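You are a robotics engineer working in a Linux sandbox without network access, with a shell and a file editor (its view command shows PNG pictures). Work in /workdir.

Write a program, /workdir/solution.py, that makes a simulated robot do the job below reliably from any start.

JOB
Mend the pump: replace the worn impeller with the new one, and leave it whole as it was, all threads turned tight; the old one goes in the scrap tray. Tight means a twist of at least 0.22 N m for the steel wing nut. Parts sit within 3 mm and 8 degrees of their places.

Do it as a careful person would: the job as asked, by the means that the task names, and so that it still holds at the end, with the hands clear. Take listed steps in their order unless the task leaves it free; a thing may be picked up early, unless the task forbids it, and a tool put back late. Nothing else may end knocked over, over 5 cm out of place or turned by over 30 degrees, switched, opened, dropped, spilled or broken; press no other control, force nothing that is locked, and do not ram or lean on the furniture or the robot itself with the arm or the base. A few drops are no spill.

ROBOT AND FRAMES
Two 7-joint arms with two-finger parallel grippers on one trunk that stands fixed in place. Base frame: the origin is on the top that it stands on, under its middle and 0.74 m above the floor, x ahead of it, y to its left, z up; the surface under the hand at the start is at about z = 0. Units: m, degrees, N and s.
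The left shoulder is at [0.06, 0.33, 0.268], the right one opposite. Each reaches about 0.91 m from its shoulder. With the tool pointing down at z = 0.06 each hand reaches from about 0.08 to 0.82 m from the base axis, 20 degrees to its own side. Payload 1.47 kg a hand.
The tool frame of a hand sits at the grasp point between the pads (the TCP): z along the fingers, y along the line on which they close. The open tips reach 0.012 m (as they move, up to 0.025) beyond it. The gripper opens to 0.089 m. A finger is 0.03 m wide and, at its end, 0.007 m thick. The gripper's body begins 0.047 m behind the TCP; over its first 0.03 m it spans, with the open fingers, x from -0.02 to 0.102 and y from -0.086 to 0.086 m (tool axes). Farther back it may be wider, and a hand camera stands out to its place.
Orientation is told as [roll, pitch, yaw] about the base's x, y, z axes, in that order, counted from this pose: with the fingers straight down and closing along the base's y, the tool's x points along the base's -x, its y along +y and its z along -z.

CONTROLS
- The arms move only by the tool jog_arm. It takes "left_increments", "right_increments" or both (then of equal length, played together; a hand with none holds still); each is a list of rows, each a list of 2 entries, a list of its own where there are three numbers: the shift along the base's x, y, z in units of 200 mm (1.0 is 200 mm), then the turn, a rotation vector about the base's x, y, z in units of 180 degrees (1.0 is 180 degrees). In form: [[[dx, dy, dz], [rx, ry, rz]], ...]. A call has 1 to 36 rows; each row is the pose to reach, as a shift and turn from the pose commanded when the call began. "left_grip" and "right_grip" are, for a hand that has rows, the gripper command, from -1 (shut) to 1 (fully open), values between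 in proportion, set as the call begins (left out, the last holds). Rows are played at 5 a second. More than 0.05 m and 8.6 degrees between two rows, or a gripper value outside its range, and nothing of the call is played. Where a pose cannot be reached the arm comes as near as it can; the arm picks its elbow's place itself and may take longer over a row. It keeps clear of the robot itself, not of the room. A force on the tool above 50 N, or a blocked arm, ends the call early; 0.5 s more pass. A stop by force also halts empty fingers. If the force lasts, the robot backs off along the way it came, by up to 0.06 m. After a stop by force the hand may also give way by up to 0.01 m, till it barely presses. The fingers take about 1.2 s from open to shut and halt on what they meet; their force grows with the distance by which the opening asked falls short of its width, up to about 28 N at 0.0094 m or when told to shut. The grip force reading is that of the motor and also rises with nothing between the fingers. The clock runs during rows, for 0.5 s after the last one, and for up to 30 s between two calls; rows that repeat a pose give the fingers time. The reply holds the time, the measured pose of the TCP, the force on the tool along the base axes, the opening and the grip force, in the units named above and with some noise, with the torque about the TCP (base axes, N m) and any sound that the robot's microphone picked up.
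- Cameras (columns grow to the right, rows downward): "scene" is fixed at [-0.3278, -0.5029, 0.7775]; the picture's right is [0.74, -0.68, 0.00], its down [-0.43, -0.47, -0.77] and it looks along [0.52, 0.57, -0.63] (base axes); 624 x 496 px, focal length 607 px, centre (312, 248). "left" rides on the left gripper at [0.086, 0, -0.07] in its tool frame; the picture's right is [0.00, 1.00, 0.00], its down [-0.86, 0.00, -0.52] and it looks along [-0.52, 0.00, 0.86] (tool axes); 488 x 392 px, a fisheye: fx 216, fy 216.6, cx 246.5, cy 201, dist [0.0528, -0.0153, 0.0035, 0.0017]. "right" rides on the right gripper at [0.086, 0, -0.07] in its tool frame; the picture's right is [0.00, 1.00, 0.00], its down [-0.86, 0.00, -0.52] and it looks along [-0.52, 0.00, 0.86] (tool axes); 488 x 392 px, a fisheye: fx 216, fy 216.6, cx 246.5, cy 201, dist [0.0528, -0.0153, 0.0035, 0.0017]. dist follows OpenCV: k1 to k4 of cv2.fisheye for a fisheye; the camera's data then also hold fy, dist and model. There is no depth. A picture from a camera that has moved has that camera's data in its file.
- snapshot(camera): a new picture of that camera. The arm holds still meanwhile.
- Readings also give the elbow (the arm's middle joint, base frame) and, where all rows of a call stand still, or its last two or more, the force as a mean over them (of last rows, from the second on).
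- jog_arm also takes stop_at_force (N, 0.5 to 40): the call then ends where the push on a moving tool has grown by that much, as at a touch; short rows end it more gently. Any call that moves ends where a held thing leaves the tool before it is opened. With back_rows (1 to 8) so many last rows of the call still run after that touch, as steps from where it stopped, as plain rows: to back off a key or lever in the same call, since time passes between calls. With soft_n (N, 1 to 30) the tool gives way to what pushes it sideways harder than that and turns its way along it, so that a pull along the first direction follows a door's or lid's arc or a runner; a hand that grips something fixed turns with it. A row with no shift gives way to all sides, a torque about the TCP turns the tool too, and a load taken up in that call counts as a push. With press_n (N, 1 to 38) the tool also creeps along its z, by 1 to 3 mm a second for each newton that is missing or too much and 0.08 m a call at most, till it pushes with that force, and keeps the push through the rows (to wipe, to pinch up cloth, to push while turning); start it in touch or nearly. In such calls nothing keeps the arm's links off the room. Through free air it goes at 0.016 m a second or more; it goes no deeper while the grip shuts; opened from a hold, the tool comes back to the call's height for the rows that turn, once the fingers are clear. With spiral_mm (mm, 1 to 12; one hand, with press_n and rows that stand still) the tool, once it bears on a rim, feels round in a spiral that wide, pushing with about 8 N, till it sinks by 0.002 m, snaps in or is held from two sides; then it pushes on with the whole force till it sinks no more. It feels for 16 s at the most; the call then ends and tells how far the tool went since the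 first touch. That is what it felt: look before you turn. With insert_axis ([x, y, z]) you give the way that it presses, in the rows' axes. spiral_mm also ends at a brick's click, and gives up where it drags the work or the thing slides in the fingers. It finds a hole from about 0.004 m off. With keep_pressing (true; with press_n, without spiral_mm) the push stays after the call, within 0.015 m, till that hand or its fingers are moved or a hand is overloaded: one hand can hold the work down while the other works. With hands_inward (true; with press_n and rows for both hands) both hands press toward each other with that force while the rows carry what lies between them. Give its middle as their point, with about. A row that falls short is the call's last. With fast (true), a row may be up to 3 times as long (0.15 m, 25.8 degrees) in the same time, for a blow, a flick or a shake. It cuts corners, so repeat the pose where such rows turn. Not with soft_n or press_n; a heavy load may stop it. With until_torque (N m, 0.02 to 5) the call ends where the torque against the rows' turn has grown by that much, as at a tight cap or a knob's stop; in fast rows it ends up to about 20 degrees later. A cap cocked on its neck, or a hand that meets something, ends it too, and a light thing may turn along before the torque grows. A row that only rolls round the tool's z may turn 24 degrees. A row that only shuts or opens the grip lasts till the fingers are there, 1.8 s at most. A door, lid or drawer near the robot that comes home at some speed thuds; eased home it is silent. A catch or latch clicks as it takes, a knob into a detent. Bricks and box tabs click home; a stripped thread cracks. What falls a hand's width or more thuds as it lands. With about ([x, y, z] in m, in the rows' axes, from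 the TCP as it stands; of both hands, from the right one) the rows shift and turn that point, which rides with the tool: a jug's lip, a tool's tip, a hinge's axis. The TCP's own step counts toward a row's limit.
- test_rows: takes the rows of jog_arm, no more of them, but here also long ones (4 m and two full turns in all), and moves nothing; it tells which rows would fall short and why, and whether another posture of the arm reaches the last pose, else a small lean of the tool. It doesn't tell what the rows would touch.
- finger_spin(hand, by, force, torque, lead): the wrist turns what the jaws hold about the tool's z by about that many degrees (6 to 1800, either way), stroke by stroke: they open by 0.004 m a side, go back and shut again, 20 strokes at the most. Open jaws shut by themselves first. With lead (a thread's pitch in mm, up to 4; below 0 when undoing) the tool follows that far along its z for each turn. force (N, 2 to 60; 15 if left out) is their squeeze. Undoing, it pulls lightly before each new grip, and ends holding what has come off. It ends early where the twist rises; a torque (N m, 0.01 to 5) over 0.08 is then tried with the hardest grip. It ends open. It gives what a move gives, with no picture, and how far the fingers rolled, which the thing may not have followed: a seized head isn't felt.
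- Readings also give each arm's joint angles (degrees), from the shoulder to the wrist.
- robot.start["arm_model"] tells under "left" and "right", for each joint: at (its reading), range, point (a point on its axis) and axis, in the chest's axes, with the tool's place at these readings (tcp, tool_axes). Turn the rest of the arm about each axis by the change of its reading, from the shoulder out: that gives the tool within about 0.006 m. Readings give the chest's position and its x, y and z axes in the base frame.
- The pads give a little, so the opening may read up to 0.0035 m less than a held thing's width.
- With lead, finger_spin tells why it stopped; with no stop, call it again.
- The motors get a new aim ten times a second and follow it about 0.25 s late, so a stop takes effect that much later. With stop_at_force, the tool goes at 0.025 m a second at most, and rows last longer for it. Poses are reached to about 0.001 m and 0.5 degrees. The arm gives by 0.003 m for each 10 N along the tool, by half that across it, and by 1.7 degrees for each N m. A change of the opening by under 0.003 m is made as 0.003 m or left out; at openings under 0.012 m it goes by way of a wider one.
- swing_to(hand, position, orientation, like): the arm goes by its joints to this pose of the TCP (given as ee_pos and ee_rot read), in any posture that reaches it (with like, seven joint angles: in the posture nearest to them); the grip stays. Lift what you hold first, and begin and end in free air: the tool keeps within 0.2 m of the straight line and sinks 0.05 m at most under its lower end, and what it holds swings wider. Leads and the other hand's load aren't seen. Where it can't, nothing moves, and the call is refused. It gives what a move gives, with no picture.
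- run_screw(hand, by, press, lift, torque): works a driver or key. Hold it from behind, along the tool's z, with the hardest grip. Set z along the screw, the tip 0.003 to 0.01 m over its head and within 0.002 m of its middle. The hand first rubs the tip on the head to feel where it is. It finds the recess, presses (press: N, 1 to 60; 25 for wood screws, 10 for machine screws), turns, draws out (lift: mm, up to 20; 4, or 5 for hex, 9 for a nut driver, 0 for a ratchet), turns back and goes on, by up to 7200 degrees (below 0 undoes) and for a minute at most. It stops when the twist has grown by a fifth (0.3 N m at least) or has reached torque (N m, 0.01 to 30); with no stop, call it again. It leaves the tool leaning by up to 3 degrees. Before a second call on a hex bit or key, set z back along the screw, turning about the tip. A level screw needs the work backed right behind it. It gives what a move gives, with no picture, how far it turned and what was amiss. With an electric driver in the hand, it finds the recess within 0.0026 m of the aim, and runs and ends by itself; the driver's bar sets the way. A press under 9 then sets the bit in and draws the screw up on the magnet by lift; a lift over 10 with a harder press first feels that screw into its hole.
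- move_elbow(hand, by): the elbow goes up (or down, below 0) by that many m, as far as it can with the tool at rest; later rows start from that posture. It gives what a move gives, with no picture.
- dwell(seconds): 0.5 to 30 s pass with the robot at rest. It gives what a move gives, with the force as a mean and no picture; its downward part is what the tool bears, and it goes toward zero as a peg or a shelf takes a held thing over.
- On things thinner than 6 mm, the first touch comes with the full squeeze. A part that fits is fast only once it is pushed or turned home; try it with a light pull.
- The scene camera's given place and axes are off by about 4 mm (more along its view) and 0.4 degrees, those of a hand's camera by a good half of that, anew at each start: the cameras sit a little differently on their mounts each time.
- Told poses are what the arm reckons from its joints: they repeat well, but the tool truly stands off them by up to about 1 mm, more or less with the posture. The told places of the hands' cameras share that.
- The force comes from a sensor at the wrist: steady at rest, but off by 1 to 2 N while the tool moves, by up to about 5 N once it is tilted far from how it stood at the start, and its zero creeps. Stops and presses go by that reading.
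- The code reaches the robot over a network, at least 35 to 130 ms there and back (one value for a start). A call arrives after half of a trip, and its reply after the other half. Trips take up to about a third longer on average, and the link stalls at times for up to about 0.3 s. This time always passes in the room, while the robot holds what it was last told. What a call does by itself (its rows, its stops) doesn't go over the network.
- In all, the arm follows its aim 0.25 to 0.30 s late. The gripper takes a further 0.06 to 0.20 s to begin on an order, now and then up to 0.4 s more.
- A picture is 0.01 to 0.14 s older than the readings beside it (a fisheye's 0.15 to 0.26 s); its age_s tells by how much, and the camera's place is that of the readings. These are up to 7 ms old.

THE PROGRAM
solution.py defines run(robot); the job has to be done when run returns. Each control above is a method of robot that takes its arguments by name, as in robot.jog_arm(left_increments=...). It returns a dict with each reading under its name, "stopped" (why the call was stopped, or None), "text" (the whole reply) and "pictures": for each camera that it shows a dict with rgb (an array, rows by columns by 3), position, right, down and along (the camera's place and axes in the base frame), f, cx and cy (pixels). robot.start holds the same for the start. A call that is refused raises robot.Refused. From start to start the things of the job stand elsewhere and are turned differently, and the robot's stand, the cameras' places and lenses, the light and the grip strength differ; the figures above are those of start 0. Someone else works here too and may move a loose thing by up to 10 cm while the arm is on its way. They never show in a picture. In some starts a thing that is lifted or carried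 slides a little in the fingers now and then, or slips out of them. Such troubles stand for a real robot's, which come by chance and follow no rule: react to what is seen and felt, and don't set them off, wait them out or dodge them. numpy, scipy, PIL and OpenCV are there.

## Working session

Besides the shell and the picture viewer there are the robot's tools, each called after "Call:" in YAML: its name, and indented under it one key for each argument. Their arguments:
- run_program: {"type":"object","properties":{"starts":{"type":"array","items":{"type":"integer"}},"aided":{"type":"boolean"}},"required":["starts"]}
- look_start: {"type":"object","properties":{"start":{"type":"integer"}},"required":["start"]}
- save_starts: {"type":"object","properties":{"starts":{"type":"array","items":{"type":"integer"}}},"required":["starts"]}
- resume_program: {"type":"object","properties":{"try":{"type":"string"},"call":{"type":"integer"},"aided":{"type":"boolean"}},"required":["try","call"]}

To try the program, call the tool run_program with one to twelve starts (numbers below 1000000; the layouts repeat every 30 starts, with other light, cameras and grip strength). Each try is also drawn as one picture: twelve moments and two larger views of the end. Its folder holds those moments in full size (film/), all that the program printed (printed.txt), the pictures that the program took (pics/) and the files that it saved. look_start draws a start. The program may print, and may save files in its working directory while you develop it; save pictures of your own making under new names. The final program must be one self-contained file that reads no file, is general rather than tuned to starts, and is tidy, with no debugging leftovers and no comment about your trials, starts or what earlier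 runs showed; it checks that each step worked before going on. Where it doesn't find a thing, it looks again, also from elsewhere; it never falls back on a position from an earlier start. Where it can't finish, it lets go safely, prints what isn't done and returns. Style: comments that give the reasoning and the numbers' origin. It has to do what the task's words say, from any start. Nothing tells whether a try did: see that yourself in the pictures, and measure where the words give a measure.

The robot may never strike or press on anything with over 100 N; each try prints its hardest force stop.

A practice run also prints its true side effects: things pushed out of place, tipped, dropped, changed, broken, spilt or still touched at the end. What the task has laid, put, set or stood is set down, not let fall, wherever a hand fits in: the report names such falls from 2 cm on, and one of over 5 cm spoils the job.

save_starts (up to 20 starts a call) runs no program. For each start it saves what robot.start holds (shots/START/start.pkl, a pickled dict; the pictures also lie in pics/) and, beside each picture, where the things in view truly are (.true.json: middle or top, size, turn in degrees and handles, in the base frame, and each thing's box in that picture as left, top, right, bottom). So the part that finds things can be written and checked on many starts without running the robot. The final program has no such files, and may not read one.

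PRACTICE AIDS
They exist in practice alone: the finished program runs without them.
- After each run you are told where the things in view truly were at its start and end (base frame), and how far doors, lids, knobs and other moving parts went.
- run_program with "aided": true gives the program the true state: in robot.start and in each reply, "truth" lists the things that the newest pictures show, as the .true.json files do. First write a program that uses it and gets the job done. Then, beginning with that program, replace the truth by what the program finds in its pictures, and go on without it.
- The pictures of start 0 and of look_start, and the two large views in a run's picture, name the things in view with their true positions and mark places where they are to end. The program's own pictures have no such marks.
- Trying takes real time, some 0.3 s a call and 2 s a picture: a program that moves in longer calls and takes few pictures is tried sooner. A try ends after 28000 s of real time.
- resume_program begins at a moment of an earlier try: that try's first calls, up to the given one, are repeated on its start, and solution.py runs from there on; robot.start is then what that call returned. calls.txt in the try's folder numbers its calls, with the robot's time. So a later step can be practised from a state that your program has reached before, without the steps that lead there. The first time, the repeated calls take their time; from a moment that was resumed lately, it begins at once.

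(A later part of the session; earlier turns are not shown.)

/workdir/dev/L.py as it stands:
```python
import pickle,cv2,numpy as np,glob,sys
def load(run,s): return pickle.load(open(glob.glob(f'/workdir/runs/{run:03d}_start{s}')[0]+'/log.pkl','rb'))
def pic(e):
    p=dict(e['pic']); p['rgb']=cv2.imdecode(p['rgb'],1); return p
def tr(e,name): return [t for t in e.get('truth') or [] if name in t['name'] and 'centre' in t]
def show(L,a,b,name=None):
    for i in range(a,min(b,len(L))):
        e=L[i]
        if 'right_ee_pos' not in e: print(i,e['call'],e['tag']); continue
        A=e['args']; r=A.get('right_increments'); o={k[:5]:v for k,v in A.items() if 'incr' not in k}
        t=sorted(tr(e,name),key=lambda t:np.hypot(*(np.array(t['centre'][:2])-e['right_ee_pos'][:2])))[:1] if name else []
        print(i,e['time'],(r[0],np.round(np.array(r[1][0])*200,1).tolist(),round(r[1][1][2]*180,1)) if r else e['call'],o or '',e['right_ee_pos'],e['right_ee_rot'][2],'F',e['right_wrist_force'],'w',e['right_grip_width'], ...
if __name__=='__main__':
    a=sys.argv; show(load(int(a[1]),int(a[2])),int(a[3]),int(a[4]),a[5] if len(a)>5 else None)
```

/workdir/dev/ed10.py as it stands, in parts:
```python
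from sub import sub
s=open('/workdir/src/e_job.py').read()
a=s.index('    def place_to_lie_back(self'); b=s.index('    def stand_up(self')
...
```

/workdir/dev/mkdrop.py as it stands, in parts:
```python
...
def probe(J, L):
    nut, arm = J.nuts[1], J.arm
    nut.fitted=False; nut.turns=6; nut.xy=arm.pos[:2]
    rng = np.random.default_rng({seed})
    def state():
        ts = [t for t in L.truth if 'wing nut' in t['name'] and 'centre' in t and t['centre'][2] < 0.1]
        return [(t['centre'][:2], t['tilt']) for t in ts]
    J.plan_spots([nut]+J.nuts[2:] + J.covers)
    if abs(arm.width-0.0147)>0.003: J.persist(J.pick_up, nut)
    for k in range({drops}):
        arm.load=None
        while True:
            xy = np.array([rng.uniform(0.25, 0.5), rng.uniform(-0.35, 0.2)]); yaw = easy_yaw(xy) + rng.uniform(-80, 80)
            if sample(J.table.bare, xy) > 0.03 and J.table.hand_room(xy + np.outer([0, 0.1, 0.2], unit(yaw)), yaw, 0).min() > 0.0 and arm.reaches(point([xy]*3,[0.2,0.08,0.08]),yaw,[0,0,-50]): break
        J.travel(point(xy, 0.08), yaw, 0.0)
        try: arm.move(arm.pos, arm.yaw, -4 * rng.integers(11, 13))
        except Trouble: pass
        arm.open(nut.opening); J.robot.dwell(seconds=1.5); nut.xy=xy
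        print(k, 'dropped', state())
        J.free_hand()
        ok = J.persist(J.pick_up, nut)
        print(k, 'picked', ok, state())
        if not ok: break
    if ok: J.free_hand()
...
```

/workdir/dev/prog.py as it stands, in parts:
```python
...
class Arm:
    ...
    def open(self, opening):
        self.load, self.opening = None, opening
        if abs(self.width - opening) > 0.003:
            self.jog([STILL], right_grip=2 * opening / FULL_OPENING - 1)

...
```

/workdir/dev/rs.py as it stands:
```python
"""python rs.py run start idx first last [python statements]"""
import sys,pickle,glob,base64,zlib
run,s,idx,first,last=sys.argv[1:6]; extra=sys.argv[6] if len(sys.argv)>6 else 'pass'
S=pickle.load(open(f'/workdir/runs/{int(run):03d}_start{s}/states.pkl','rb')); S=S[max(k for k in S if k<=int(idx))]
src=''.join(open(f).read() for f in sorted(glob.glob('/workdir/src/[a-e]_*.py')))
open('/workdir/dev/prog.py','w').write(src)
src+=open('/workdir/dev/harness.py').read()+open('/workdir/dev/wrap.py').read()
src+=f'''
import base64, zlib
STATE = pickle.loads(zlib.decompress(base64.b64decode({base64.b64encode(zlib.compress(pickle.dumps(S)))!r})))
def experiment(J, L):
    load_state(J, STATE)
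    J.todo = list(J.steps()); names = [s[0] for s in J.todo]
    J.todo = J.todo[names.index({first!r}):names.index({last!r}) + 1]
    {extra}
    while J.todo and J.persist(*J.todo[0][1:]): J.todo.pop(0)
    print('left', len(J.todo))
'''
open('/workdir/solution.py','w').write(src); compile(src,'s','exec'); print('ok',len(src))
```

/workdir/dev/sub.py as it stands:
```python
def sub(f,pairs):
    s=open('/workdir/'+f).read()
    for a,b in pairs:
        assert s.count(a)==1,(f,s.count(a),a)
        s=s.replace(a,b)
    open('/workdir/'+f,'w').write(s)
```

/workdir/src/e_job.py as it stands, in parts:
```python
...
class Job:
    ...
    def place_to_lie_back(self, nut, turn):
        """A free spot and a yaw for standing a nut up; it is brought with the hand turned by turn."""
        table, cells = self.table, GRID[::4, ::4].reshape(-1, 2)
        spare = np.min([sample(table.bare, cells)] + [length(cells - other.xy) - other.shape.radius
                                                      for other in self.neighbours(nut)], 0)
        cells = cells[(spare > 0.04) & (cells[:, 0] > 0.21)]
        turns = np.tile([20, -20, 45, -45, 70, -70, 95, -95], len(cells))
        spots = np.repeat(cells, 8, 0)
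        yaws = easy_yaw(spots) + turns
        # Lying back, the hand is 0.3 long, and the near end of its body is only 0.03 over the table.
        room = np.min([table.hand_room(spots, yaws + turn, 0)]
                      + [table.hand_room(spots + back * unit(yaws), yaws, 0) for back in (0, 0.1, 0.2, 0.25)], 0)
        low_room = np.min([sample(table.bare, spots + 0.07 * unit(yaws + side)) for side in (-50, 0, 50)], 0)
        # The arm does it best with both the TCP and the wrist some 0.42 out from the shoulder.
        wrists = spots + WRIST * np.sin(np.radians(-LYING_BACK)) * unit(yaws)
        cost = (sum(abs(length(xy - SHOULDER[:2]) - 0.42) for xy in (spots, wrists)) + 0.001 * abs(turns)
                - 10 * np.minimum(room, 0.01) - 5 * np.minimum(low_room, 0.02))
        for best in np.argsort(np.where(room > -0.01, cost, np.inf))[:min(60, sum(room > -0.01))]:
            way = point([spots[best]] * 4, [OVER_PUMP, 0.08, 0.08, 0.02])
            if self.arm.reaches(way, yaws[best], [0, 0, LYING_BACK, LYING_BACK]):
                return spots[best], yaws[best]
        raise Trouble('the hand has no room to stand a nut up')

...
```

```bash
cd /workdir; python dev/L.py 40 41 20 80 | cut -c1-220; python - <<'EOF'
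import pickle
L=pickle.load(open('/workdir/runs/040_start41/log.pkl','rb'))
for i in (48,49,50,51,52): print(i,L[i].get('right_joint angles'),L[i].get('right_elbow'),L[i]['text'])
EOF
```

```text
20 snapshot take off the second wing nut
21 344.4 (13, [-2.7, 0.4, -61.3], 0.0) {'stop_': 5} [0.435, -0.2975, 0.0347] 154.4 F [0.1, -0.3, 0.4] w 0.0422 
22 346.1 (5, [-10.3, -21.4, 0.0], 0.0) {'stop_': 4} [0.4251, -0.3184, 0.0348] 154.4 F [0.3, -0.1, 0.4] w 0.0422 
23 347.8 (5, [0.0, 0.0, 195.2], -0.0)  [0.4243, -0.3187, 0.2301] 154.3 F [0.4, -0.1, 0.2] w 0.0422 
24 349.0 (1, [0.0, 0.0, 0.0], 0.0) {'right': 0.12359550561797761} [0.4242, -0.3188, 0.2303] 154.4 F [0.1, -0.2, 0.4] w 0.0506 
25 350.3 (2, [0.0, 0.0, 79.7], -0.0)  [0.4246, -0.3192, 0.3106] 154.4 F [0.2, -0.3, 0.3] w 0.0506 
26 351.3 move_elbow {'hand': 'right', 'by': 0.3} [0.4246, -0.3192, 0.3104] 154.4 F [0.1, -0.2, 0.3] w 0.0506 ['right hand out of reach, app']
27 354.8 (14, [-249.7, 370.5, -0.4], 98.8)  [0.1747, 0.0518, 0.3097] -106.7 F [0.2, -0.6, 0.4] w 0.0506 
28 356.6 move_elbow {'hand': 'right', 'by': 0.3} [0.1747, 0.0519, 0.3096] -106.7 F [0.1, -0.2, 0.2] w 0.0506 ['right hand out of reach, app']
29 357.7 (2, [0.2, -0.6, -49.6], -0.1)  [0.1749, 0.0509, 0.2598] -106.7 F [0.0, -0.5, -0.1] w 0.0506 
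30 358.8 dwell {'secon': 0.5} [0.1746, 0.0509, 0.26] -106.7 F [0.0, -0.7, 0.1] w 0.0506 
31 snapshot take off the second wing nut
32 360.4 (1, [0.0, 0.0, 0.0], 0.0) {'right': -0.05617977528089879} [0.1746, 0.0509, 0.2599] -106.7 F [0.1, -0.7, 0.0] w 0.0422 
33 test_rows take off the second wing nut
34 361.9 (2, [0.0, 0.0, 50.1], -0.0)  [0.175, 0.0514, 0.3097] -106.7 F [-0.7, -0.3, 0.1] w 0.0422 
35 365.3 (14, [259.7, -348.4, 0.3], -98.8)  [0.4345, -0.2975, 0.31] 154.3 F [0.0, -0.2, 0.3] w 0.0422 
36 366.3 move_elbow {'hand': 'right', 'by': 0.3} [0.4342, -0.2972, 0.3104] 154.4 F [0.2, -0.2, 0.2] w 0.0422 ['right hand out of reach, app']
37 368.2 (6, [0.5, 0.2, -213.9], 0.1)  [0.4352, -0.2971, 0.0957] 154.4 F [-0.3, -0.2, 0.3] w 0.0422 
38 369.3 dwell {'secon': 0.5} [0.435, -0.297, 0.0966] 154.4 F [-0.1, -0.2, 0.7] w 0.0422 
39 snapshot take off the second wing nut
40 test_rows take off the second wing nut
41 371.5 (6, [0.0, 0.0, 213.4], 0.0)  [0.435, -0.297, 0.3101] 154.4 F [0.3, -0.5, 0.5] w 0.0422 
42 372.5 move_elbow {'hand': 'right', 'by': 0.3} [0.435, -0.2971, 0.3096] 154.4 F [0.2, -0.5, 0.4] w 0.0422 ['right hand out of reach, app']
43 374.2 (5, [-0.3, 0.1, 15.4], 30.6)  [0.4351, -0.2976, 0.3251] -174.6 F [0.1, -0.4, 0.2] w 0.0422 
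44 375.3 dwell {'secon': 0.5} [0.435, -0.2975, 0.3249] -174.7 F [0.0, -0.2, 0.1] w 0.0422 
45 snapshot take off the second wing nut
46 377.2 (3, [-92.0, -18.1, -14.9], -2.4)  [0.3429, -0.3148, 0.3105] -177.2 F [0.2, -0.5, 0.5] w 0.0422 
47 378.3 dwell {'secon': 0.5} [0.3429, -0.3151, 0.3105] -177.2 F [0.3, -0.5, 0.4] w 0.0422 
48 snapshot take off the second wing nut
49 test_rows take off the second wing nut
50 379.8 (1, [0.0, 0.0, 0.0], 0.0) {'right': 0.0786516853932584} [0.3429, -0.3151, 0.3104] -177.2 F [0.1, -0.5, 0.6] w 0.0483 
51 381.2 move_elbow {'hand': 'right', 'by': 0.3} [0.3433, -0.3153, 0.3103] -177.2 F [-0.2, -0.2, 0.1] w 0.0483 ['right hand out of reach, app']
52 383.5 (16, [85.8, 3.5, -0.3], -116.8)  [0.3787, -0.3144, 0.3096] 133.6 F [0.0, -0.4, 0.4] w 0.0483 ['right hand out of reach, app']
53 384.4 (1, [0.0, 0.0, 0.0], 0.0)  [0.3788, -0.3145, 0.3095] 133.6 F [0.0, -0.3, 0.3] w 0.0483 
54 385.3 move_elbow {'hand': 'right', 'by': 0.3} [0.3787, -0.3145, 0.3095] 133.6 F [0.1, -0.4, 0.4] w 0.0483 ['right hand out of reach, app']
55 389.2 (16, [-203.6, 366.0, 0.5], 119.6)  [0.1752, 0.0516, 0.31] -106.9 F [-0.3, -0.2, 0.3] w 0.0483 
56 391.0 move_elbow {'hand': 'right', 'by': 0.3} [0.1755, 0.0511, 0.3096] -107.1 F [0.0, 0.0, 0.3] w 0.0483 ['right hand out of reach, app']
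57 392.1 (2, [-0.4, 0.4, -49.6], 0.3)  [0.1749, 0.052, 0.2598] -106.6 F [0.1, -0.4, 0.3] w 0.0483 
58 393.2 dwell {'secon': 0.5} [0.1749, 0.052, 0.2602] -106.6 F [0.2, -0.3, 0.4] w 0.0483 
59 snapshot take off the second wing nut
60 394.8 (1, [0.0, 0.0, 0.0], 0.0) {'right': -0.05617977528089879} [0.1749, 0.052, 0.2601] -106.6 F [0.0, -0.5, 0.2] w 0.0422 
61 test_rows take off the second wing nut
62 396.0 (2, [0.0, 0.0, 49.9], 0.0)  [0.1744, 0.0514, 0.3103] -106.6 F [-0.1, -0.4, 0.1] w 0.0422 
63 399.0 (12, [260.3, -348.4, -0.3], -83.9)  [0.4357, -0.297, 0.3098] 169.3 F [0.4, -0.4, 0.3] w 0.0422 
64 400.9 (6, [-1.0, -0.0, -213.3], 0.2)  [0.4337, -0.2969, 0.0963] 169.3 F [0.0, -0.1, 0.3] w 0.0422 
65 402.0 dwell {'secon': 0.5} [0.434, -0.2967, 0.0965] 169.3 F [-0.1, -0.2, 0.3] w 0.0422 
66 snapshot take off the second wing nut
67 test_rows take off the second wing nut
68 404.2 (6, [0.7, -0.3, 228.5], 15.7)  [0.4345, -0.2968, 0.3251] -174.7 F [-0.1, -0.4, 0.4] w 0.0422 
69 405.4 dwell {'secon': 0.5} [0.4347, -0.2967, 0.3248] -174.7 F [-0.1, -0.4, 0.4] w 0.0422 
70 snapshot take off the second wing nut
71 407.1 (3, [-92.0, -19.2, -14.8], -2.4)  [0.3426, -0.3157, 0.3099] -177.3 F [-0.1, -0.6, 0.4] w 0.0422 
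72 408.3 dwell {'secon': 0.5} [0.3428, -0.3159, 0.31] -177.2 F [-0.1, -0.6, 0.4] w 0.0422 
73 snapshot take off the second wing nut
74 test_rows take off the second wing nut
75 409.8 (1, [0.0, 0.0, 0.0], 0.0) {'right': 0.0786516853932584} [0.3428, -0.3159, 0.3099] -177.2 F [-0.1, -0.5, 0.5] w 0.0483 
76 411.1 move_elbow {'hand': 'right', 'by': 0.3} [0.3428, -0.316, 0.3102] -177.3 F [0.2, -0.4, 0.3] w 0.0483 ['right hand out of reach, app']
77 413.3 (16, [86.5, 4.0, -0.2], -116.7)  [0.3793, -0.3151, 0.3088] 133.5 F [-0.3, -0.2, 0.4] w 0.0483 ['right hand out of reach, app']
78 414.2 (1, [0.0, 0.0, 0.0], 0.0)  [0.3793, -0.315, 0.3088] 133.6 F [0.0, -0.1, 0.3] w 0.0483 
79 415.1 move_elbow {'hand': 'right', 'by': 0.3} [0.3793, -0.3151, 0.3087] 133.6 F [0.0, -0.2, 0.3] w 0.0483 ['right hand out of reach, app']
48 None None ['taken']
49 None None ['every row is in reach']
50 [-83.3, -29.6, 59.8, 114.8, -154.4, -81.9, 146.3] [0.0911, -0.204, 0.536] []
51 [-49.3, -12.6, 43.7, 112.8, -171.3, -76.6, 168.9] [0.07, -0.286, 0.562] ['right hand out of reach, approached as far as the arm can: row 1']
52 [-108.9, -50.3, 64.4, 110.9, -135.7, -94.8, 175.3] [0.173, -0.146, 0.473] ['right hand out of reach, approached as far as the arm can: row 8 (row 8: joint 6, 7 at its end (1 is at the shoulder); short by 0.007 m and 9.0 degrees)']
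```

```bash
cd /workdir; python - <<'EOF'
import pickle,glob
L=pickle.load(open('/workdir/runs/040_start41/log.pkl','rb'))
for i in range(0,16):
    if 'right_ee_pos' in L[i]: print(i,L[i]['right_ee_pos'],L[i]['right_ee_rot'],L[i].get('right_joint angles'))
# any wrist flips or lie-backs in earlier runs
for d in sorted(glob.glob('/workdir/runs/*_start*')):
    try: L=pickle.load(open(d+'/log.pkl','rb'))
    except Exception: continue
    for i,e in enumerate(L):
        if 'right_ee_rot' in e and e['right_ee_rot'][1]>60 and (L[i-1].get('right_ee_rot') or [0,0])[1]<60:
            j=[k for k in range(i,len(L)) if 'right_ee_rot' in L[k] and L[k]['right_ee_rot'][1]<3]
            print(d[-11:],i,e['right_ee_pos'],e['right_ee_rot'],e['right_joint angles'], '->', j and L[j[0]]['right_joint angles'])
EOF
```

```text
1 [0.3631, -0.2759, 0.3095] [0.0, -0.1, 174.7] [-0.8, -34.0, 8.2, 133.8, 4.7, 80.1, 10.5]
2 [0.3637, -0.2764, 0.0808] [-0.1, 0.1, 174.8] [-0.5, -15.7, 11.5, 160.5, 5.5, 34.9, 11.2]
3 [0.3639, -0.2767, 0.0802] [-0.7, 47.8, 174.3] [33.4, -26.3, -27.4, 175.8, -139.0, 27.4, 142.9]
4 [0.3638, -0.2768, 0.0809] [-0.7, 47.8, 174.3] [33.2, -26.6, -27.4, 175.9, -138.5, 27.2, 142.3]
5 [0.3638, -0.2768, 0.0809] [-0.7, 47.8, 174.3] [33.2, -26.6, -27.4, 175.9, -138.5, 27.2, 142.3]
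6 [0.3647, -0.2762, 0.2297] [0.4, 48.2, 174.7] [-40.8, -61.8, 29.0, 163.9, -119.1, -36.4, 131.7]
8 [0.3627, -0.2758, 0.0958] [0.1, -0.2, 180.0] [-103.7, -32.2, 96.8, 133.2, -137.6, -51.4, 144.5]
9 [0.3626, -0.2761, 0.096] [0.1, -0.1, 179.9] [-103.5, -32.1, 96.6, 133.4, -137.6, -51.2, 144.5]
12 [0.363, -0.277, 0.3258] [0.2, 0.1, -170.3] [-86.9, -30.6, 67.6, 107.6, -152.0, -85.5, 145.5]
13 [0.3632, -0.2768, 0.3254] [0.2, 0.0, -170.3] [-87.1, -30.5, 67.8, 107.5, -152.0, -85.5, 145.6]
031_start17 97 [0.4737, -0.1282, 0.0732] [-0.2, 64.2, -110.4] [15.7, 15.5, -10.2, 144.1, 105.6, 59.3, -156.9] -> [41.0, 12.4, -15.1, 129.7, 4.8, 38.5, -47.3]
```

```bash
cd /workdir; cat > /tmp/e2.py <<'EOF'
import sys; sys.path.insert(0,'dev')
from sub import sub
sub('src/e_job.py',[("""        turns = np.tile([20, -20, 45, -45, 70, -70, 95, -95], len(cells))
        spots = np.repeat(cells, 8, 0)
""","""        # A hand that lay back in line with the forearm would flip the wrist over.
        spots, turns = np.repeat(cells, 6, 0), np.tile([45, -45, 65, -65, 85, -85], len(cells))
""")])
sub('dev/mkdrop.py',[("rng.uniform(-80, 80)","rng.uniform(45, 75)*rng.choice([-1,1])")])
EOF
python /tmp/e2.py; cd dev; python mkdrop.py 37 41 182 1 5
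```

```text
ok 104175
```

Call:
resume_program:
  try: "037_start41"
  call: 182
  aided: true

```text
start 41: the program ran to its end; ended at 2174 s after 1307 calls; force stops 0; side effects: su scrap is still touched; picture: runs/041_start41/film.png
truly, at the start (base frame, m): pump gasket middle [0.175, 0.05, 0.101], turned -90.0 degrees; new impeller middle [0.102, -0.185, 0.013], turned -35.0 degrees; pump housing middle [0.184, 0.042, 0.129], turned -90.0 degrees; pump strainer middle [0.175, 0.05, 0.164], turned -90.0 degrees; steel wing nut middle [0.237, 0.05, 0.177], turned -90.0 degrees; steel wing nut middle [0.144, 0.104, 0.177], turned -90.0 degrees; steel wing nut middle [0.144, -0.004, 0.177], turned -90.0 degrees; scrap tray top [0.274, -0.18, 0.004], turned 56.0 degrees; pump leaflet middle [0.514, -0.003, 0.133], turned -95.0 degrees; scrap tray middle [0.274, -0.18, 0.014], turned -124.0 degrees; pump motor middle [0.175, 0.05, 0.088], turned -90.0 degrees
truly, at the end (base frame, m): pump gasket middle [0.175, 0.05, 0.102], turned -90.0 degrees; new impeller middle [0.102, -0.185, 0.013], turned -35.0 degrees; pump housing middle [0.184, 0.042, 0.129], turned -90.0 degrees; pump strainer middle [0.175, 0.05, 0.164], turned -90.0 degrees; steel wing nut middle [0.21, 0.27, 0.01], turned -124.0 degrees; steel wing nut middle [0.266, -0.267, 0.01], turned 147.0 degrees; scrap tray top [0.274, -0.182, 0.004], turned 56.0 degrees; scrap tray middle [0.274, -0.182, 0.014], turned -124.0 degrees; slide box middle [0.28, -0.46, 0.01], turned -94.0 degrees; green mailer left inner wall middle [0.108, -0.523, 0.002], turned to -0.0 degrees (shut 90.0, open 0.0); pump motor middle [0.175, 0.05, 0.088], turned -90.0 degrees; pump leaflet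 middle [0.516, 0.002, 0.133], turned -95.0 degrees
truly, parts that move: green mailer left lid wing turns from 90 (shut) to 0 (open) degrees: 0 at the start, 0 to 0 on the way, 0 at the end; green mailer left inner wall turns from 90 (shut) to 0 (open) degrees: -0 at the start, -0 to -0 on the way, -0 at the end; green mailer left back ear turns from 90 (shut) to 0 (open) degrees: 0 at the start, 0 to 0 on the way, 0 at the end; green mailer left outer wall turns from 90 (shut) to 0 (open) degrees: -0 at the start, -0 to -0 on the way, -0 at the end; green mailer tuck flap turns from 90 (shut) to 0 (open) degrees: -0 at the start, -0 to -0 on the way, -0 at the end; green mailer lid turns from 90 (shut) to 0 (open) degrees: -0 at the start, -0 to -0 on the way, -0 at the end; green mailer left wall top turns from 90 (shut) to 0 (open) degrees: -0 at the start, -0 to -0 on the way, -0 at the end; green mailer right lid wing turns from 90 (shut) to 0 (open) degrees: 0 at the start, 0 to 0 on the way, 0 at the end
6/327s 0 dropped [([0.21, 0.27], 0), ([0.358, -0.41], 124)]
294/710s Trouble: the fingers shut to 0.0 m, not on the second wing nut
324/746s 0 picked True [([0.21, 0.27], 0), ([0.383, -0.327], 0)]
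331/757s 1 dropped [([0.21, 0.27], 0), ([0.398, -0.408], 180)]
350/781s Trouble: the second wing nut stood on its head
420/886s 1 picked True [([0.21, 0.27], 0), ([0.448, -0.325], 0)]
427/899s 2 dropped [([0.21, 0.27], 0), ([0.375, -0.359], 180)]
446/922s Trouble: the second wing nut stood on its head
501/999s Trouble: the second wing nut slipped out of the fingers
691/1245s Trouble: the second wing nut is not to be found
869/1486s Trouble: the second wing nut is not to be found
1027/1706s Trouble: the second wing nut slipped out of the fingers
1097/1818s 2 picked True [([0.21, 0.27], 0), ([0.447, -0.324], 0)]
1104/1831s 3 dropped [([0.21, 0.27], 0), ([0.445, -0.263], 180)]
1125/1869s Trouble: the second wing nut stood on its head
1207/2023s 3 picked True [([0.21, 0.27], 0), ([0.448, -0.326], 0)]
1214/2037s 4 dropped [([0.21, 0.27], 0), ([0.266, -0.267], 0)]
1234/2062s Trouble: the hand did not get to the second wing nut
1247/2080s Trouble: the hand did not get to the second wing nut
1262/2102s Trouble: the hand did not get to the second wing nut
1277/2126s Trouble: the hand did not get to the second wing nut
1292/2150s Trouble: the hand did not get to the second wing nut
1307/2174s Trouble: the hand did not get to the second wing nut
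1307/2174s 4 picked False [([0.21, 0.27], 0), ([0.266, -0.267], 0)]
1307/2174s left 0
```

```bash
cd /workdir; grep -v "^.*see .*False" runs/041_start41/steps.txt | cut -c1-150 | head -60; python - <<'EOF'
import pickle,glob
L=pickle.load(open('/workdir/runs/041_start41/log.pkl','rb'))
last=None
for i,e in enumerate(L):
    for t in e.get('truth',[]):
        if t['name']=='pump leaflet' and 'centre' in t and t['centre']!=last:
            last=t['centre']; print(i,last)
    if e.get('stopped') and e['call']=='jog_arm' and e['args'].get('stop_at_force') not in (2.5,): print('   stop',i,e['right_ee_pos'],e['right_ee_rot'],e['args'].get('stop_at_force'),e['right_wrist_force'])
EOF
python dev/L.py 41 41 1214 1262 | cut -c1-200
```

```text
6/327s 0 dropped [([0.21, 0.27], 0), ([0.358, -0.41], 124)]
7/328s take off the second wing nut [0.1749, 0.0513] 0.0
282/694s   see second wing nut [0.4487, -0.3251, 0.0, 9.4319] 1.12 True
288/701s   see second wing nut [0.4487, -0.3246, 0.0, -0.0972] 1.25 True
294/710s Trouble: the fingers shut to 0.0 m, not on the second wing nut
302/721s   see strainer [0.1748, 0.0514, 0.139, 0.0] 1.22 True
318/738s   see second wing nut [0.3836, -0.327, 0.0, -8.7539] 1.43 True
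324/746s 0 picked True [([0.21, 0.27], 0), ([0.383, -0.327], 0)]
331/757s 1 dropped [([0.21, 0.27], 0), ([0.398, -0.408], 180)]
332/759s take off the second wing nut [0.1748, 0.0517] 0.64
348/775s   see second wing nut [0.3952, -0.4041, 0.0, -49.0615] 1.13 True
350/781s Trouble: the second wing nut stood on its head
357/792s   see strainer [0.1751, 0.0514, 0.139, 0.0] 1.3 True
410/873s   see second wing nut [0.4489, -0.3254, 0.0, 4.1115] 1.09 True
416/880s   see second wing nut [0.4488, -0.3251, 0.0, -5.2175] 1.28 True
420/886s 1 picked True [([0.21, 0.27], 0), ([0.448, -0.325], 0)]
427/899s 2 dropped [([0.21, 0.27], 0), ([0.375, -0.359], 180)]
428/900s take off the second wing nut [0.1752, 0.0518] 0.63
444/917s   see second wing nut [0.372, -0.3553, 0.0, -40.6434] 1.07 True
446/922s Trouble: the second wing nut stood on its head
453/933s   see strainer [0.1751, 0.0513, 0.139, 0.0] 1.27 True
501/999s Trouble: the second wing nut slipped out of the fingers
509/1010s   see strainer [0.1751, 0.0512, 0.139, 0.0] 1.35 True
630/1167s   see second wing nut [0.2105, 0.2715, 0.0, 55.3073] 1.49 True
691/1245s Trouble: the second wing nut is not to be found
696/1250s   see strainer [0.1749, 0.0515, 0.139, 0.0] 1.3 True
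869/1486s Trouble: the second wing nut is not to be found
874/1492s   see strainer [0.175, 0.0513, 0.139, 0.0] 1.29 True
1027/1706s Trouble: the second wing nut slipped out of the fingers
1034/1716s   see strainer [0.1749, 0.0513, 0.139, 0.0] 1.26 True
1090/1808s   see second wing nut [0.4471, -0.3241, 0.0, -45.7865] 1.19 True
1097/1818s 2 picked True [([0.21, 0.27], 0), ([0.447, -0.324], 0)]
1104/1831s 3 dropped [([0.21, 0.27], 0), ([0.445, -0.263], 180)]
1105/1832s take off the second wing nut [0.175, 0.0516] 0.5
1123/1864s   see second wing nut [0.4465, -0.2589, 0.0, 59.8891] 1.08 True
1125/1869s Trouble: the second wing nut stood on its head
1133/1881s   see strainer [0.1751, 0.0516, 0.139, 0.0] 1.23 True
1202/2015s   see second wing nut [0.4484, -0.3255, 0.0, -45.3172] 1.16 True
1207/2023s 3 picked True [([0.21, 0.27], 0), ([0.448, -0.326], 0)]
1214/2037s 4 dropped [([0.21, 0.27], 0), ([0.266, -0.267], 0)]
1215/2038s take off the second wing nut [0.1751, 0.0518] 0.5
1232/2059s   see second wing nut [0.2657, -0.2664, 0.0, -33.528] 1.24 True
1234/2062s Trouble: the hand did not get to the second wing nut
1239/2070s   see strainer [0.175, 0.0515, 0.139, 0.0] 1.25 True
1245/2077s   see second wing nut [0.2652, -0.2657, 0.0, -33.7065] 1.46 True
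1247/2080s Trouble: the hand did not get to the second wing nut
1252/2087s   see strainer [0.1749, 0.0513, 0.139, 0.0] 1.23 True
1258/2096s   see second wing nut [0.2653, -0.2673, 0.0, -41.5415] 0.95 True
1262/2102s Trouble: the hand did not get to the second wing nut
1267/2110s   see strainer [0.1751, 0.0513, 0.139, 0.0] 1.31 True
1273/2119s   see second wing nut [0.2651, -0.267, 0.0, -41.3639] 0.97 True
1277/2126s Trouble: the hand did not get to the second wing nut
1282/2134s   see strainer [0.175, 0.0514, 0.139, 0.0] 1.29 True
1288/2143s   see second wing nut [0.2653, -0.2671, 0.0, -41.6314] 0.9 True
1292/2150s Trouble: the hand did not get to the second wing nut
1297/2158s   see strainer [0.175, 0.0514, 0.139, 0.0] 1.29 True
1303/2167s   see second wing nut [0.2654, -0.2671, 0.0, -41.5428] 0.89 True
1307/2174s Trouble: the hand did not get to the second wing nut
1307/2174s 4 picked False [([0.21, 0.27], 0), ([0.266, -0.267], 0)]
1307/2174s left 0
0 [0.514, -0.003, 0.133]
   stop 500 [0.4458, -0.3297, 0.0738] [-0.1, 47.8, -116.7] 8 [1.2, -0.3, 0.9]
   stop 1026 [0.4448, -0.3453, 0.2299] [0.1, 0.1, -166.1] None [-0.4, -0.4, 0.3]
1123 [0.515, -0.001, 0.133]
1124 [0.515, 0.0, 0.133]
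1169 [0.515, 0.001, 0.133]
1170 [0.516, 0.002, 0.133]
   stop 1233 [0.2665, -0.266, 0.0519] [-0.1, -0.1, 146.2] 5 [-0.4, -0.4, 1.4]
   stop 1246 [0.266, -0.2662, 0.0518] [0.0, -0.2, -33.8] 5 [-0.9, -1.4, 2.3]
   stop 1261 [0.2655, -0.2673, 0.052] [0.3, 0.2, 138.5] 5 [-0.9, -1.5, 2.2]
   stop 1276 [0.2653, -0.2674, 0.052] [-0.2, 0.2, 138.6] 5 [-1.4, -1.3, 2.1]
   stop 1291 [0.2659, -0.2667, 0.0521] [0.1, -0.1, 138.1] 5 [-0.5, -0.9, 1.9]
   stop 1306 [0.2654, -0.2674, 0.0518] [-0.1, 0.1, 138.5] 5 [-1.4, -0.6, 2.6]
1214 2038.4 (4, [0.0, 0.0, 149.6], 0.1)  [0.265, -0.2983, 0.2306] -97.5 F [0.9, -0.5, 1.0] w 0.0419 
1215 test_rows take off the second wing nut
1216 2041.4 (11, [0.2, -0.3, -0.3], -73.4)  [0.2664, -0.2984, 0.2299] -172.3 F [-0.1, -0.4, 0.0] w 0.0419 
1217 2044.1 (10, [-0.9, -0.5, 0.1], -67.1)  [0.2652, -0.2995, 0.2298] 119.8 F [-0.2, -0.9, 0.2] w 0.0419 
1218 2045.5 move_elbow {'hand': 'right', 'by': 0.3} [0.2647, -0.2993, 0.2305] 119.9 F [-0.4, -0.7, 0.2] w 0.0419 ['right hand out of reach, app']
1219 2047.0 (4, [0.8, 0.4, -134.0], -0.2)  [0.2658, -0.2991, 0.0966] 119.4 F [-0.2, -0.8, 0.5] w 0.0419 
1220 2048.1 dwell {'secon': 0.5} [0.2657, -0.2991, 0.0966] 119.4 F [0.0, -0.9, 0.5] w 0.0419 
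1221 snapshot take off the second wing nut
1222 test_rows take off the second wing nut
1223 2049.9 (4, [0.0, 0.0, 133.4], -0.0)  [0.2656, -0.2987, 0.2289] 119.4 F [-0.2, -0.8, 0.4] w 0.0419 
1224 2052.6 (10, [-0.1, -0.2, 16.1], 69.2)  [0.2659, -0.299, 0.2457] -171.1 F [-0.6, -0.9, 0.3] w 0.0419 
1225 2053.8 dwell {'secon': 0.5} [0.266, -0.2989, 0.2457] -171.3 F [-0.4, -0.9, 0.4] w 0.0419 
1226 snapshot take off the second wing nut
1227 test_rows take off the second wing nut
1228 2056.8 (6, [-0.8, 33.2, -15.7], -42.4)  [0.2649, -0.2659, 0.23] 146.1 F [-0.3, -0.7, 0.3] w 0.0419 
1229 2058.3 (4, [0.3, 0.2, -133.5], 0.2)  [0.2646, -0.2657, 0.097] 146.8 F [-0.1, -0.6, 0.5] w 0.0419 
1230 2059.4 dwell {'secon': 0.5} [0.2646, -0.2657, 0.0971] 146.7 F [0.0, -0.5, 0.3] w 0.0419 
1231 snapshot take off the second wing nut
1232 2060.5 (1, [1.1, -0.7, -23.6], -0.2)  [0.267, -0.266, 0.0728] 146.2 F [-0.3, -0.5, 0.4] w 0.0419 
1233 2062.4 (9, [-1.3, -0.4, -44.3], 0.0) {'stop_': 5} [0.2665, -0.266, 0.0519] 146.2 F [-0.4, -0.4, 1.4] w 0.0419 [' the force on the tool chang']
1234 2064.1 (5, [0.0, 0.0, 178.1], 0.0)  [0.2655, -0.2669, 0.23] 146.2 F [-0.1, -0.7, 0.1] w 0.0419 
1235 2065.1 (1, [0.0, 0.0, 0.0], 0.0) {'right': 0.12359550561797761} [0.2658, -0.2668, 0.2302] 146.2 F [-0.1, -0.7, 0.2] w 0.0499 
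1236 2068.8 (15, [-90.7, 318.6, 29.8], 107.0)  [0.1745, 0.0526, 0.2604] -106.6 F [0.0, -0.4, 0.5] w 0.0499 
1237 2069.9 dwell {'secon': 0.5} [0.1752, 0.0521, 0.2596] -106.6 F [0.0, -0.3, 0.3] w 0.0499 
1238 snapshot take off the second wing nut
1239 2071.4 (1, [0.0, 0.0, 0.0], 0.0) {'right': -0.05617977528089879} [0.1752, 0.0521, 0.2595] -106.6 F [0.0, -0.5, 0.2] w 0.0419 
1240 test_rows take off the second wing nut
1241 2074.2 (10, [90.5, -318.5, -29.5], 73.1)  [0.2648, -0.2667, 0.2294] -33.5 F [-0.1, -0.7, 0.2] w 0.0419 
1242 2075.7 (4, [0.9, 0.3, -132.9], -0.0)  [0.2662, -0.2656, 0.098] -33.7 F [-0.2, -0.6, 0.3] w 0.0419 
1243 2076.8 dwell {'secon': 0.5} [0.2661, -0.2656, 0.098] -33.7 F [-0.2, -0.8, 0.3] w 0.0419 
1244 snapshot take off the second wing nut
1245 2078.0 (1, [-0.9, -0.1, -24.5], -0.0)  [0.2656, -0.2661, 0.0727] -33.7 F [0.0, -0.6, 0.3] w 0.0419 
1246 2079.9 (9, [-0.4, 0.4, -44.2], 0.0) {'stop_': 5} [0.266, -0.2662, 0.0518] -33.8 F [-0.9, -1.4, 2.3] w 0.0419 [' the force on the tool chang']
1247 2081.6 (5, [0.0, 0.0, 178.2], 0.0)  [0.2649, -0.2658, 0.229] -33.7 F [-0.2, -0.8, -0.1] w 0.0419 
1248 2082.8 (1, [0.0, 0.0, 0.0], 0.0) {'right': 0.12359550561797761} [0.265, -0.266, 0.2301] -33.7 F [-0.2, -0.6, 0.3] w 0.0499 
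1249 2085.7 (10, [-89.8, 317.7, 29.9], -73.1)  [0.1757, 0.052, 0.2596] -106.5 F [-0.3, -1.1, 0.2] w 0.0499 
1250 2086.8 dwell {'secon': 0.5} [0.1757, 0.0516, 0.2597] -106.5 F [-0.5, -0.9, 0.2] w 0.0499 
1251 snapshot take off the second wing nut
1252 2088.3 (1, [0.0, 0.0, 0.0], 0.0) {'right': -0.05617977528089879} [0.1757, 0.0516, 0.2597] -106.5 F [-0.4, -1.0, 0.3] w 0.0419 
1253 test_rows take off the second wing nut
1254 2092.9 (19, [89.5, -317.3, -29.7], -142.2)  [0.2651, -0.2661, 0.2303] 111.0 F [-0.1, -0.7, 0.3] w 0.0419 
1255 2094.4 (4, [0.1, 0.4, -133.8], 0.3)  [0.2652, -0.2652, 0.0965] 111.1 F [-0.3, -0.8, 0.5] w 0.0419 
1256 2095.5 dwell {'secon': 0.5} [0.2652, -0.2652, 0.0965] 111.1 F [-0.1, -0.9, 0.6] w 0.0419 
1257 snapshot take off the second wing nut
1258 2097.2 (4, [0.0, 0.0, 133.5], -0.0)  [0.2651, -0.2649, 0.2293] 111.6 F [-0.2, -0.6, 0.0] w 0.0419 
1259 2098.7 (4, [0.2, -2.4, 0.7], 26.9)  [0.2653, -0.2676, 0.2304] 138.2 F [-0.1, -0.5, 0.2] w 0.0419 
1260 2100.2 (4, [-0.0, 0.3, -156.9], 0.3)  [0.2646, -0.2673, 0.0737] 138.6 F [0.1, -0.6, 0.2] w 0.0419 
1261 2102.1 (10, [0.7, 0.0, -45.2], 0.0) {'stop_': 5} [0.2655, -0.2673, 0.052] 138.5 F [-0.9, -1.5, 2.2] w 0.0419 [' the force on the tool chang']
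```

```bash
cd /workdir; python - <<'EOF'
import pickle,glob
L=pickle.load(open('/workdir/runs/041_start41/log.pkl','rb'))
last=None
for i,e in enumerate(L[:1100]):
    for t in e.get('truth',[]):
        if 'wing nut' in t['name'] and 'centre' in t and t['centre'][2]<0.1 and t['centre'][1]<0.2:
            k=(t['centre'],t['tilt'])
            if k!=last: last=k; print(i,k,t.get('turn'))
print([ (i,e['right_ee_pos'],round(e['right_ee_rot'][2])) for i,e in enumerate(L[:260]) if e['call']=='dwell'])
EOF
grep "see" runs/041_start41/steps.txt | head -30 | cut -c1-100
```

```text
2 ([0.319, -0.346, 0.063], 0) None
3 ([0.323, -0.358, 0.068], 44) None
4 ([0.358, -0.41, 0.007], 124) None
53 ([0.358, -0.409, 0.007], 123) None
56 ([0.442, -0.338, 0.073], 124) None
57 ([0.442, -0.338, 0.02], 124) None
58 ([0.442, -0.337, 0.007], 124) None
67 ([0.442, -0.337, 0.007], 123) None
68 ([0.442, -0.338, 0.056], 123) None
69 ([0.451, -0.32, 0.058], 59) None
70 ([0.45, -0.319, 0.025], 59) None
71 ([0.45, -0.319, 0.011], 60) None
72 ([0.454, -0.31, 0.007], 124) None
186 ([0.453, -0.31, 0.007], 123) None
189 ([0.44, -0.34, 0.073], 123) None
190 ([0.44, -0.34, 0.02], 123) None
191 ([0.44, -0.34, 0.007], 123) None
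192 ([0.44, -0.34, 0.007], 124) None
200 ([0.441, -0.34, 0.007], 124) None
201 ([0.44, -0.34, 0.055], 124) None
202 ([0.451, -0.32, 0.055], 60) None
203 ([0.45, -0.32, 0.021], 61) None
204 ([0.45, -0.32, 0.011], 62) None
205 ([0.455, -0.317, 0.007], 90) None
251 ([0.454, -0.317, 0.007], 90) None
254 ([0.44, -0.34, 0.073], 90) None
255 ([0.44, -0.34, 0.02], 90) None
256 ([0.44, -0.341, 0.007], 90) None
268 ([0.44, -0.341, 0.007], 89) None
269 ([0.439, -0.341, 0.056], 89) None
270 ([0.451, -0.32, 0.055], 26) None
271 ([0.45, -0.32, 0.02], 26) None
272 ([0.45, -0.32, 0.012], 26) None
273 ([0.448, -0.326, 0.01], 0) None
289 ([0.383, -0.328, 0.01], 0) None
323 ([0.383, -0.327, 0.01], 0) None
327 ([0.35, -0.347, 0.061], 0) None
328 ([0.357, -0.359, 0.067], 48) None
329 ([0.398, -0.408, 0.01], 180) None
349 ([0.386, -0.421, 0.007], 90) None
385 ([0.385, -0.42, 0.007], 90) None
388 ([0.44, -0.342, 0.073], 90) None
389 ([0.44, -0.342, 0.02], 90) None
390 ([0.44, -0.342, 0.007], 90) None
397 ([0.439, -0.342, 0.056], 90) None
398 ([0.45, -0.321, 0.054], 27) None
399 ([0.45, -0.321, 0.02], 27) None
400 ([0.45, -0.321, 0.012], 27) None
401 ([0.448, -0.326, 0.01], 0) None
419 ([0.448, -0.325, 0.01], 0) None
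423 ([0.314, -0.309, 0.061], 0) None
424 ([0.324, -0.319, 0.068], 48) None
425 ([0.375, -0.359, 0.01], 180) None
445 ([0.366, -0.374, 0.007], 90) None
484 ([0.365, -0.374, 0.007], 90) None
487 ([0.44, -0.342, 0.074], 90) None
488 ([0.439, -0.342, 0.019], 90) None
489 ([0.44, -0.342, 0.007], 90) None
499 ([0.438, -0.342, 0.056], 90) None
500 ([0.446, -0.347, 0.007], 90) None
1025 ([0.446, -0.346, 0.007], 90) None
1026 ([0.465, -0.444, 0.008], 89) None
1027 ([0.467, -0.444, 0.007], 90) None
1058 ([0.466, -0.444, 0.007], 90) None
1062 ([0.441, -0.338, 0.073], 90) None
1063 ([0.441, -0.338, 0.02], 90) None
1064 ([0.441, -0.338, 0.007], 90) None
1076 ([0.442, -0.339, 0.007], 90) None
1077 ([0.44, -0.339, 0.056], 91) None
1078 ([0.45, -0.32, 0.056], 27) None
1079 ([0.45, -0.319, 0.023], 27) None
1080 ([0.45, -0.319, 0.012], 27) None
1081 ([0.447, -0.325, 0.01], 0) None
1096 ([0.447, -0.324, 0.01], 0) None
[(5, [0.3189, -0.3459, 0.0808], 112), (11, [0.3182, -0.3467, 0.0967], 180), (15, [0.3182, -0.3459, 0.2445], 177), (35, [0.1164, -0.1899, 0.0965], -40), (41, [0.3565, -0.4017, 0.0965], -174), (45, [0.2735, -0.3842, 0.3095], 166), (79, [0.4453, -0.3297, 0.0968], 153), (84, [0.3185, -0.3466, 0.2452], -114), (94, [0.151, -0.2037, 0.0976], -178), (99, [0.3182, -0.3463, 0.2448], 106), (105, [0.4518, -0.3147, 0.0969], 162), (126, [0.0996, -0.1832, 0.1059], -35), (131, [0.4205, -0.3304, 0.3294], 180), (136, [0.4506, -0.2998, 0.3302], -100), (141, [0.4438, -0.4612, 0.096], -91), (146, [0.2, -0.12, 0.3303], -125), (155, [0.452, -0.3099, 0.0965], 143), (161, [0.2419, 0.1455, 0.0959], -124), (166, [0.2502, 0.1998, 0.3304], -110), (170, [0.4199, -0.3294, 0.33], -140), (175, [0.4502, -0.4622, 0.0966], -99), (179, [0.3678, -0.314, 0.31], -177), (212, [0.4456, -0.3297, 0.0965], 153), (217, [0.4505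, -0.3002, 0.3306], -60), (222, [0.4399, -0.4623, 0.096], -87), (234, [0.1619, -0.2018, 0.0966], -174), (240, [0.4503, -0.3202, 0.0971], 98), (244, [0.3684, -0.32, 0.3102], -178)]
13/335s   see second wing nut [0.3181, -0.3314, 0.0, 87.1427] 0.3 False
37/349s   see second wing nut [0.1183, -0.2047, 0.0, -121.8331] 0.15 False
43/358s   see second wing nut [0.3603, -0.4205, 0.0, -76.9367] 0.33 False
81/419s   see second wing nut [0.4497, -0.3166, 0.0, -11.7445] 0.45 False
96/432s   see second wing nut [0.1354, -0.2051, 0.0, 34.6617] 0.42 False
107/446s   see second wing nut [0.4448, -0.304, 0.0, -83.0136] 0.54 False
128/460s   see second wing nut [0.114, -0.19, 0.0, -55.8158] 0.24 False
143/482s   see second wing nut [0.4614, -0.4887, 0.0, 56.8423] 0.49 False
157/496s   see second wing nut [0.4442, -0.3048, 0.0, -80.9188] 0.53 False
163/504s   see second wing nut [0.2177, 0.1061, 0.0, -33.7237] 0.24 False
177/523s   see second wing nut [0.4476, -0.4916, 0.0, 90.7532] 0.69 False
214/594s   see second wing nut [0.4516, -0.3207, 0.0, -84.4721] 0.34 False
224/608s   see second wing nut [0.4455, -0.4915, 0.0, 84.3091] 0.69 False
236/617s   see second wing nut [0.1203, -0.1836, 0.0, 41.6677] 0.27 False
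242/625s   see second wing nut [0.465, -0.3213, 0.0, -130.1603] 0.36 False
282/694s   see second wing nut [0.4487, -0.3251, 0.0, 9.4319] 1.12 True
288/701s   see second wing nut [0.4487, -0.3246, 0.0, -0.0972] 1.25 True
302/721s   see strainer [0.1748, 0.0514, 0.139, 0.0] 1.22 True
309/730s   see second wing nut [0.4459, -0.323, 0.0, 70.4737] 0.35 False
318/738s   see second wing nut [0.3836, -0.327, 0.0, -8.7539] 1.43 True
338/765s   see second wing nut [0.362, -0.349, 0.0, -78.7945] 0.3 False
348/775s   see second wing nut [0.3952, -0.4041, 0.0, -49.0615] 1.13 True
357/792s   see strainer [0.1751, 0.0514, 0.139, 0.0] 1.3 True
364/802s   see second wing nut [0.3786, -0.4081, 0.0, -82.9257] 0.6 False
375/815s   see second wing nut [0.3963, -0.4227, 0.0, 106.6739] 0.43 False
410/873s   see second wing nut [0.4489, -0.3254, 0.0, 4.1115] 1.09 True
416/880s   see second wing nut [0.4488, -0.3251, 0.0, -5.2175] 1.28 True
435/908s   see second wing nut [0.3347, -0.3047, 0.0, -83.071] 0.34 False
444/917s   see second wing nut [0.372, -0.3553, 0.0, -40.6434] 1.07 True
453/933s   see strainer [0.1751, 0.0513, 0.139, 0.0] 1.27 True
```

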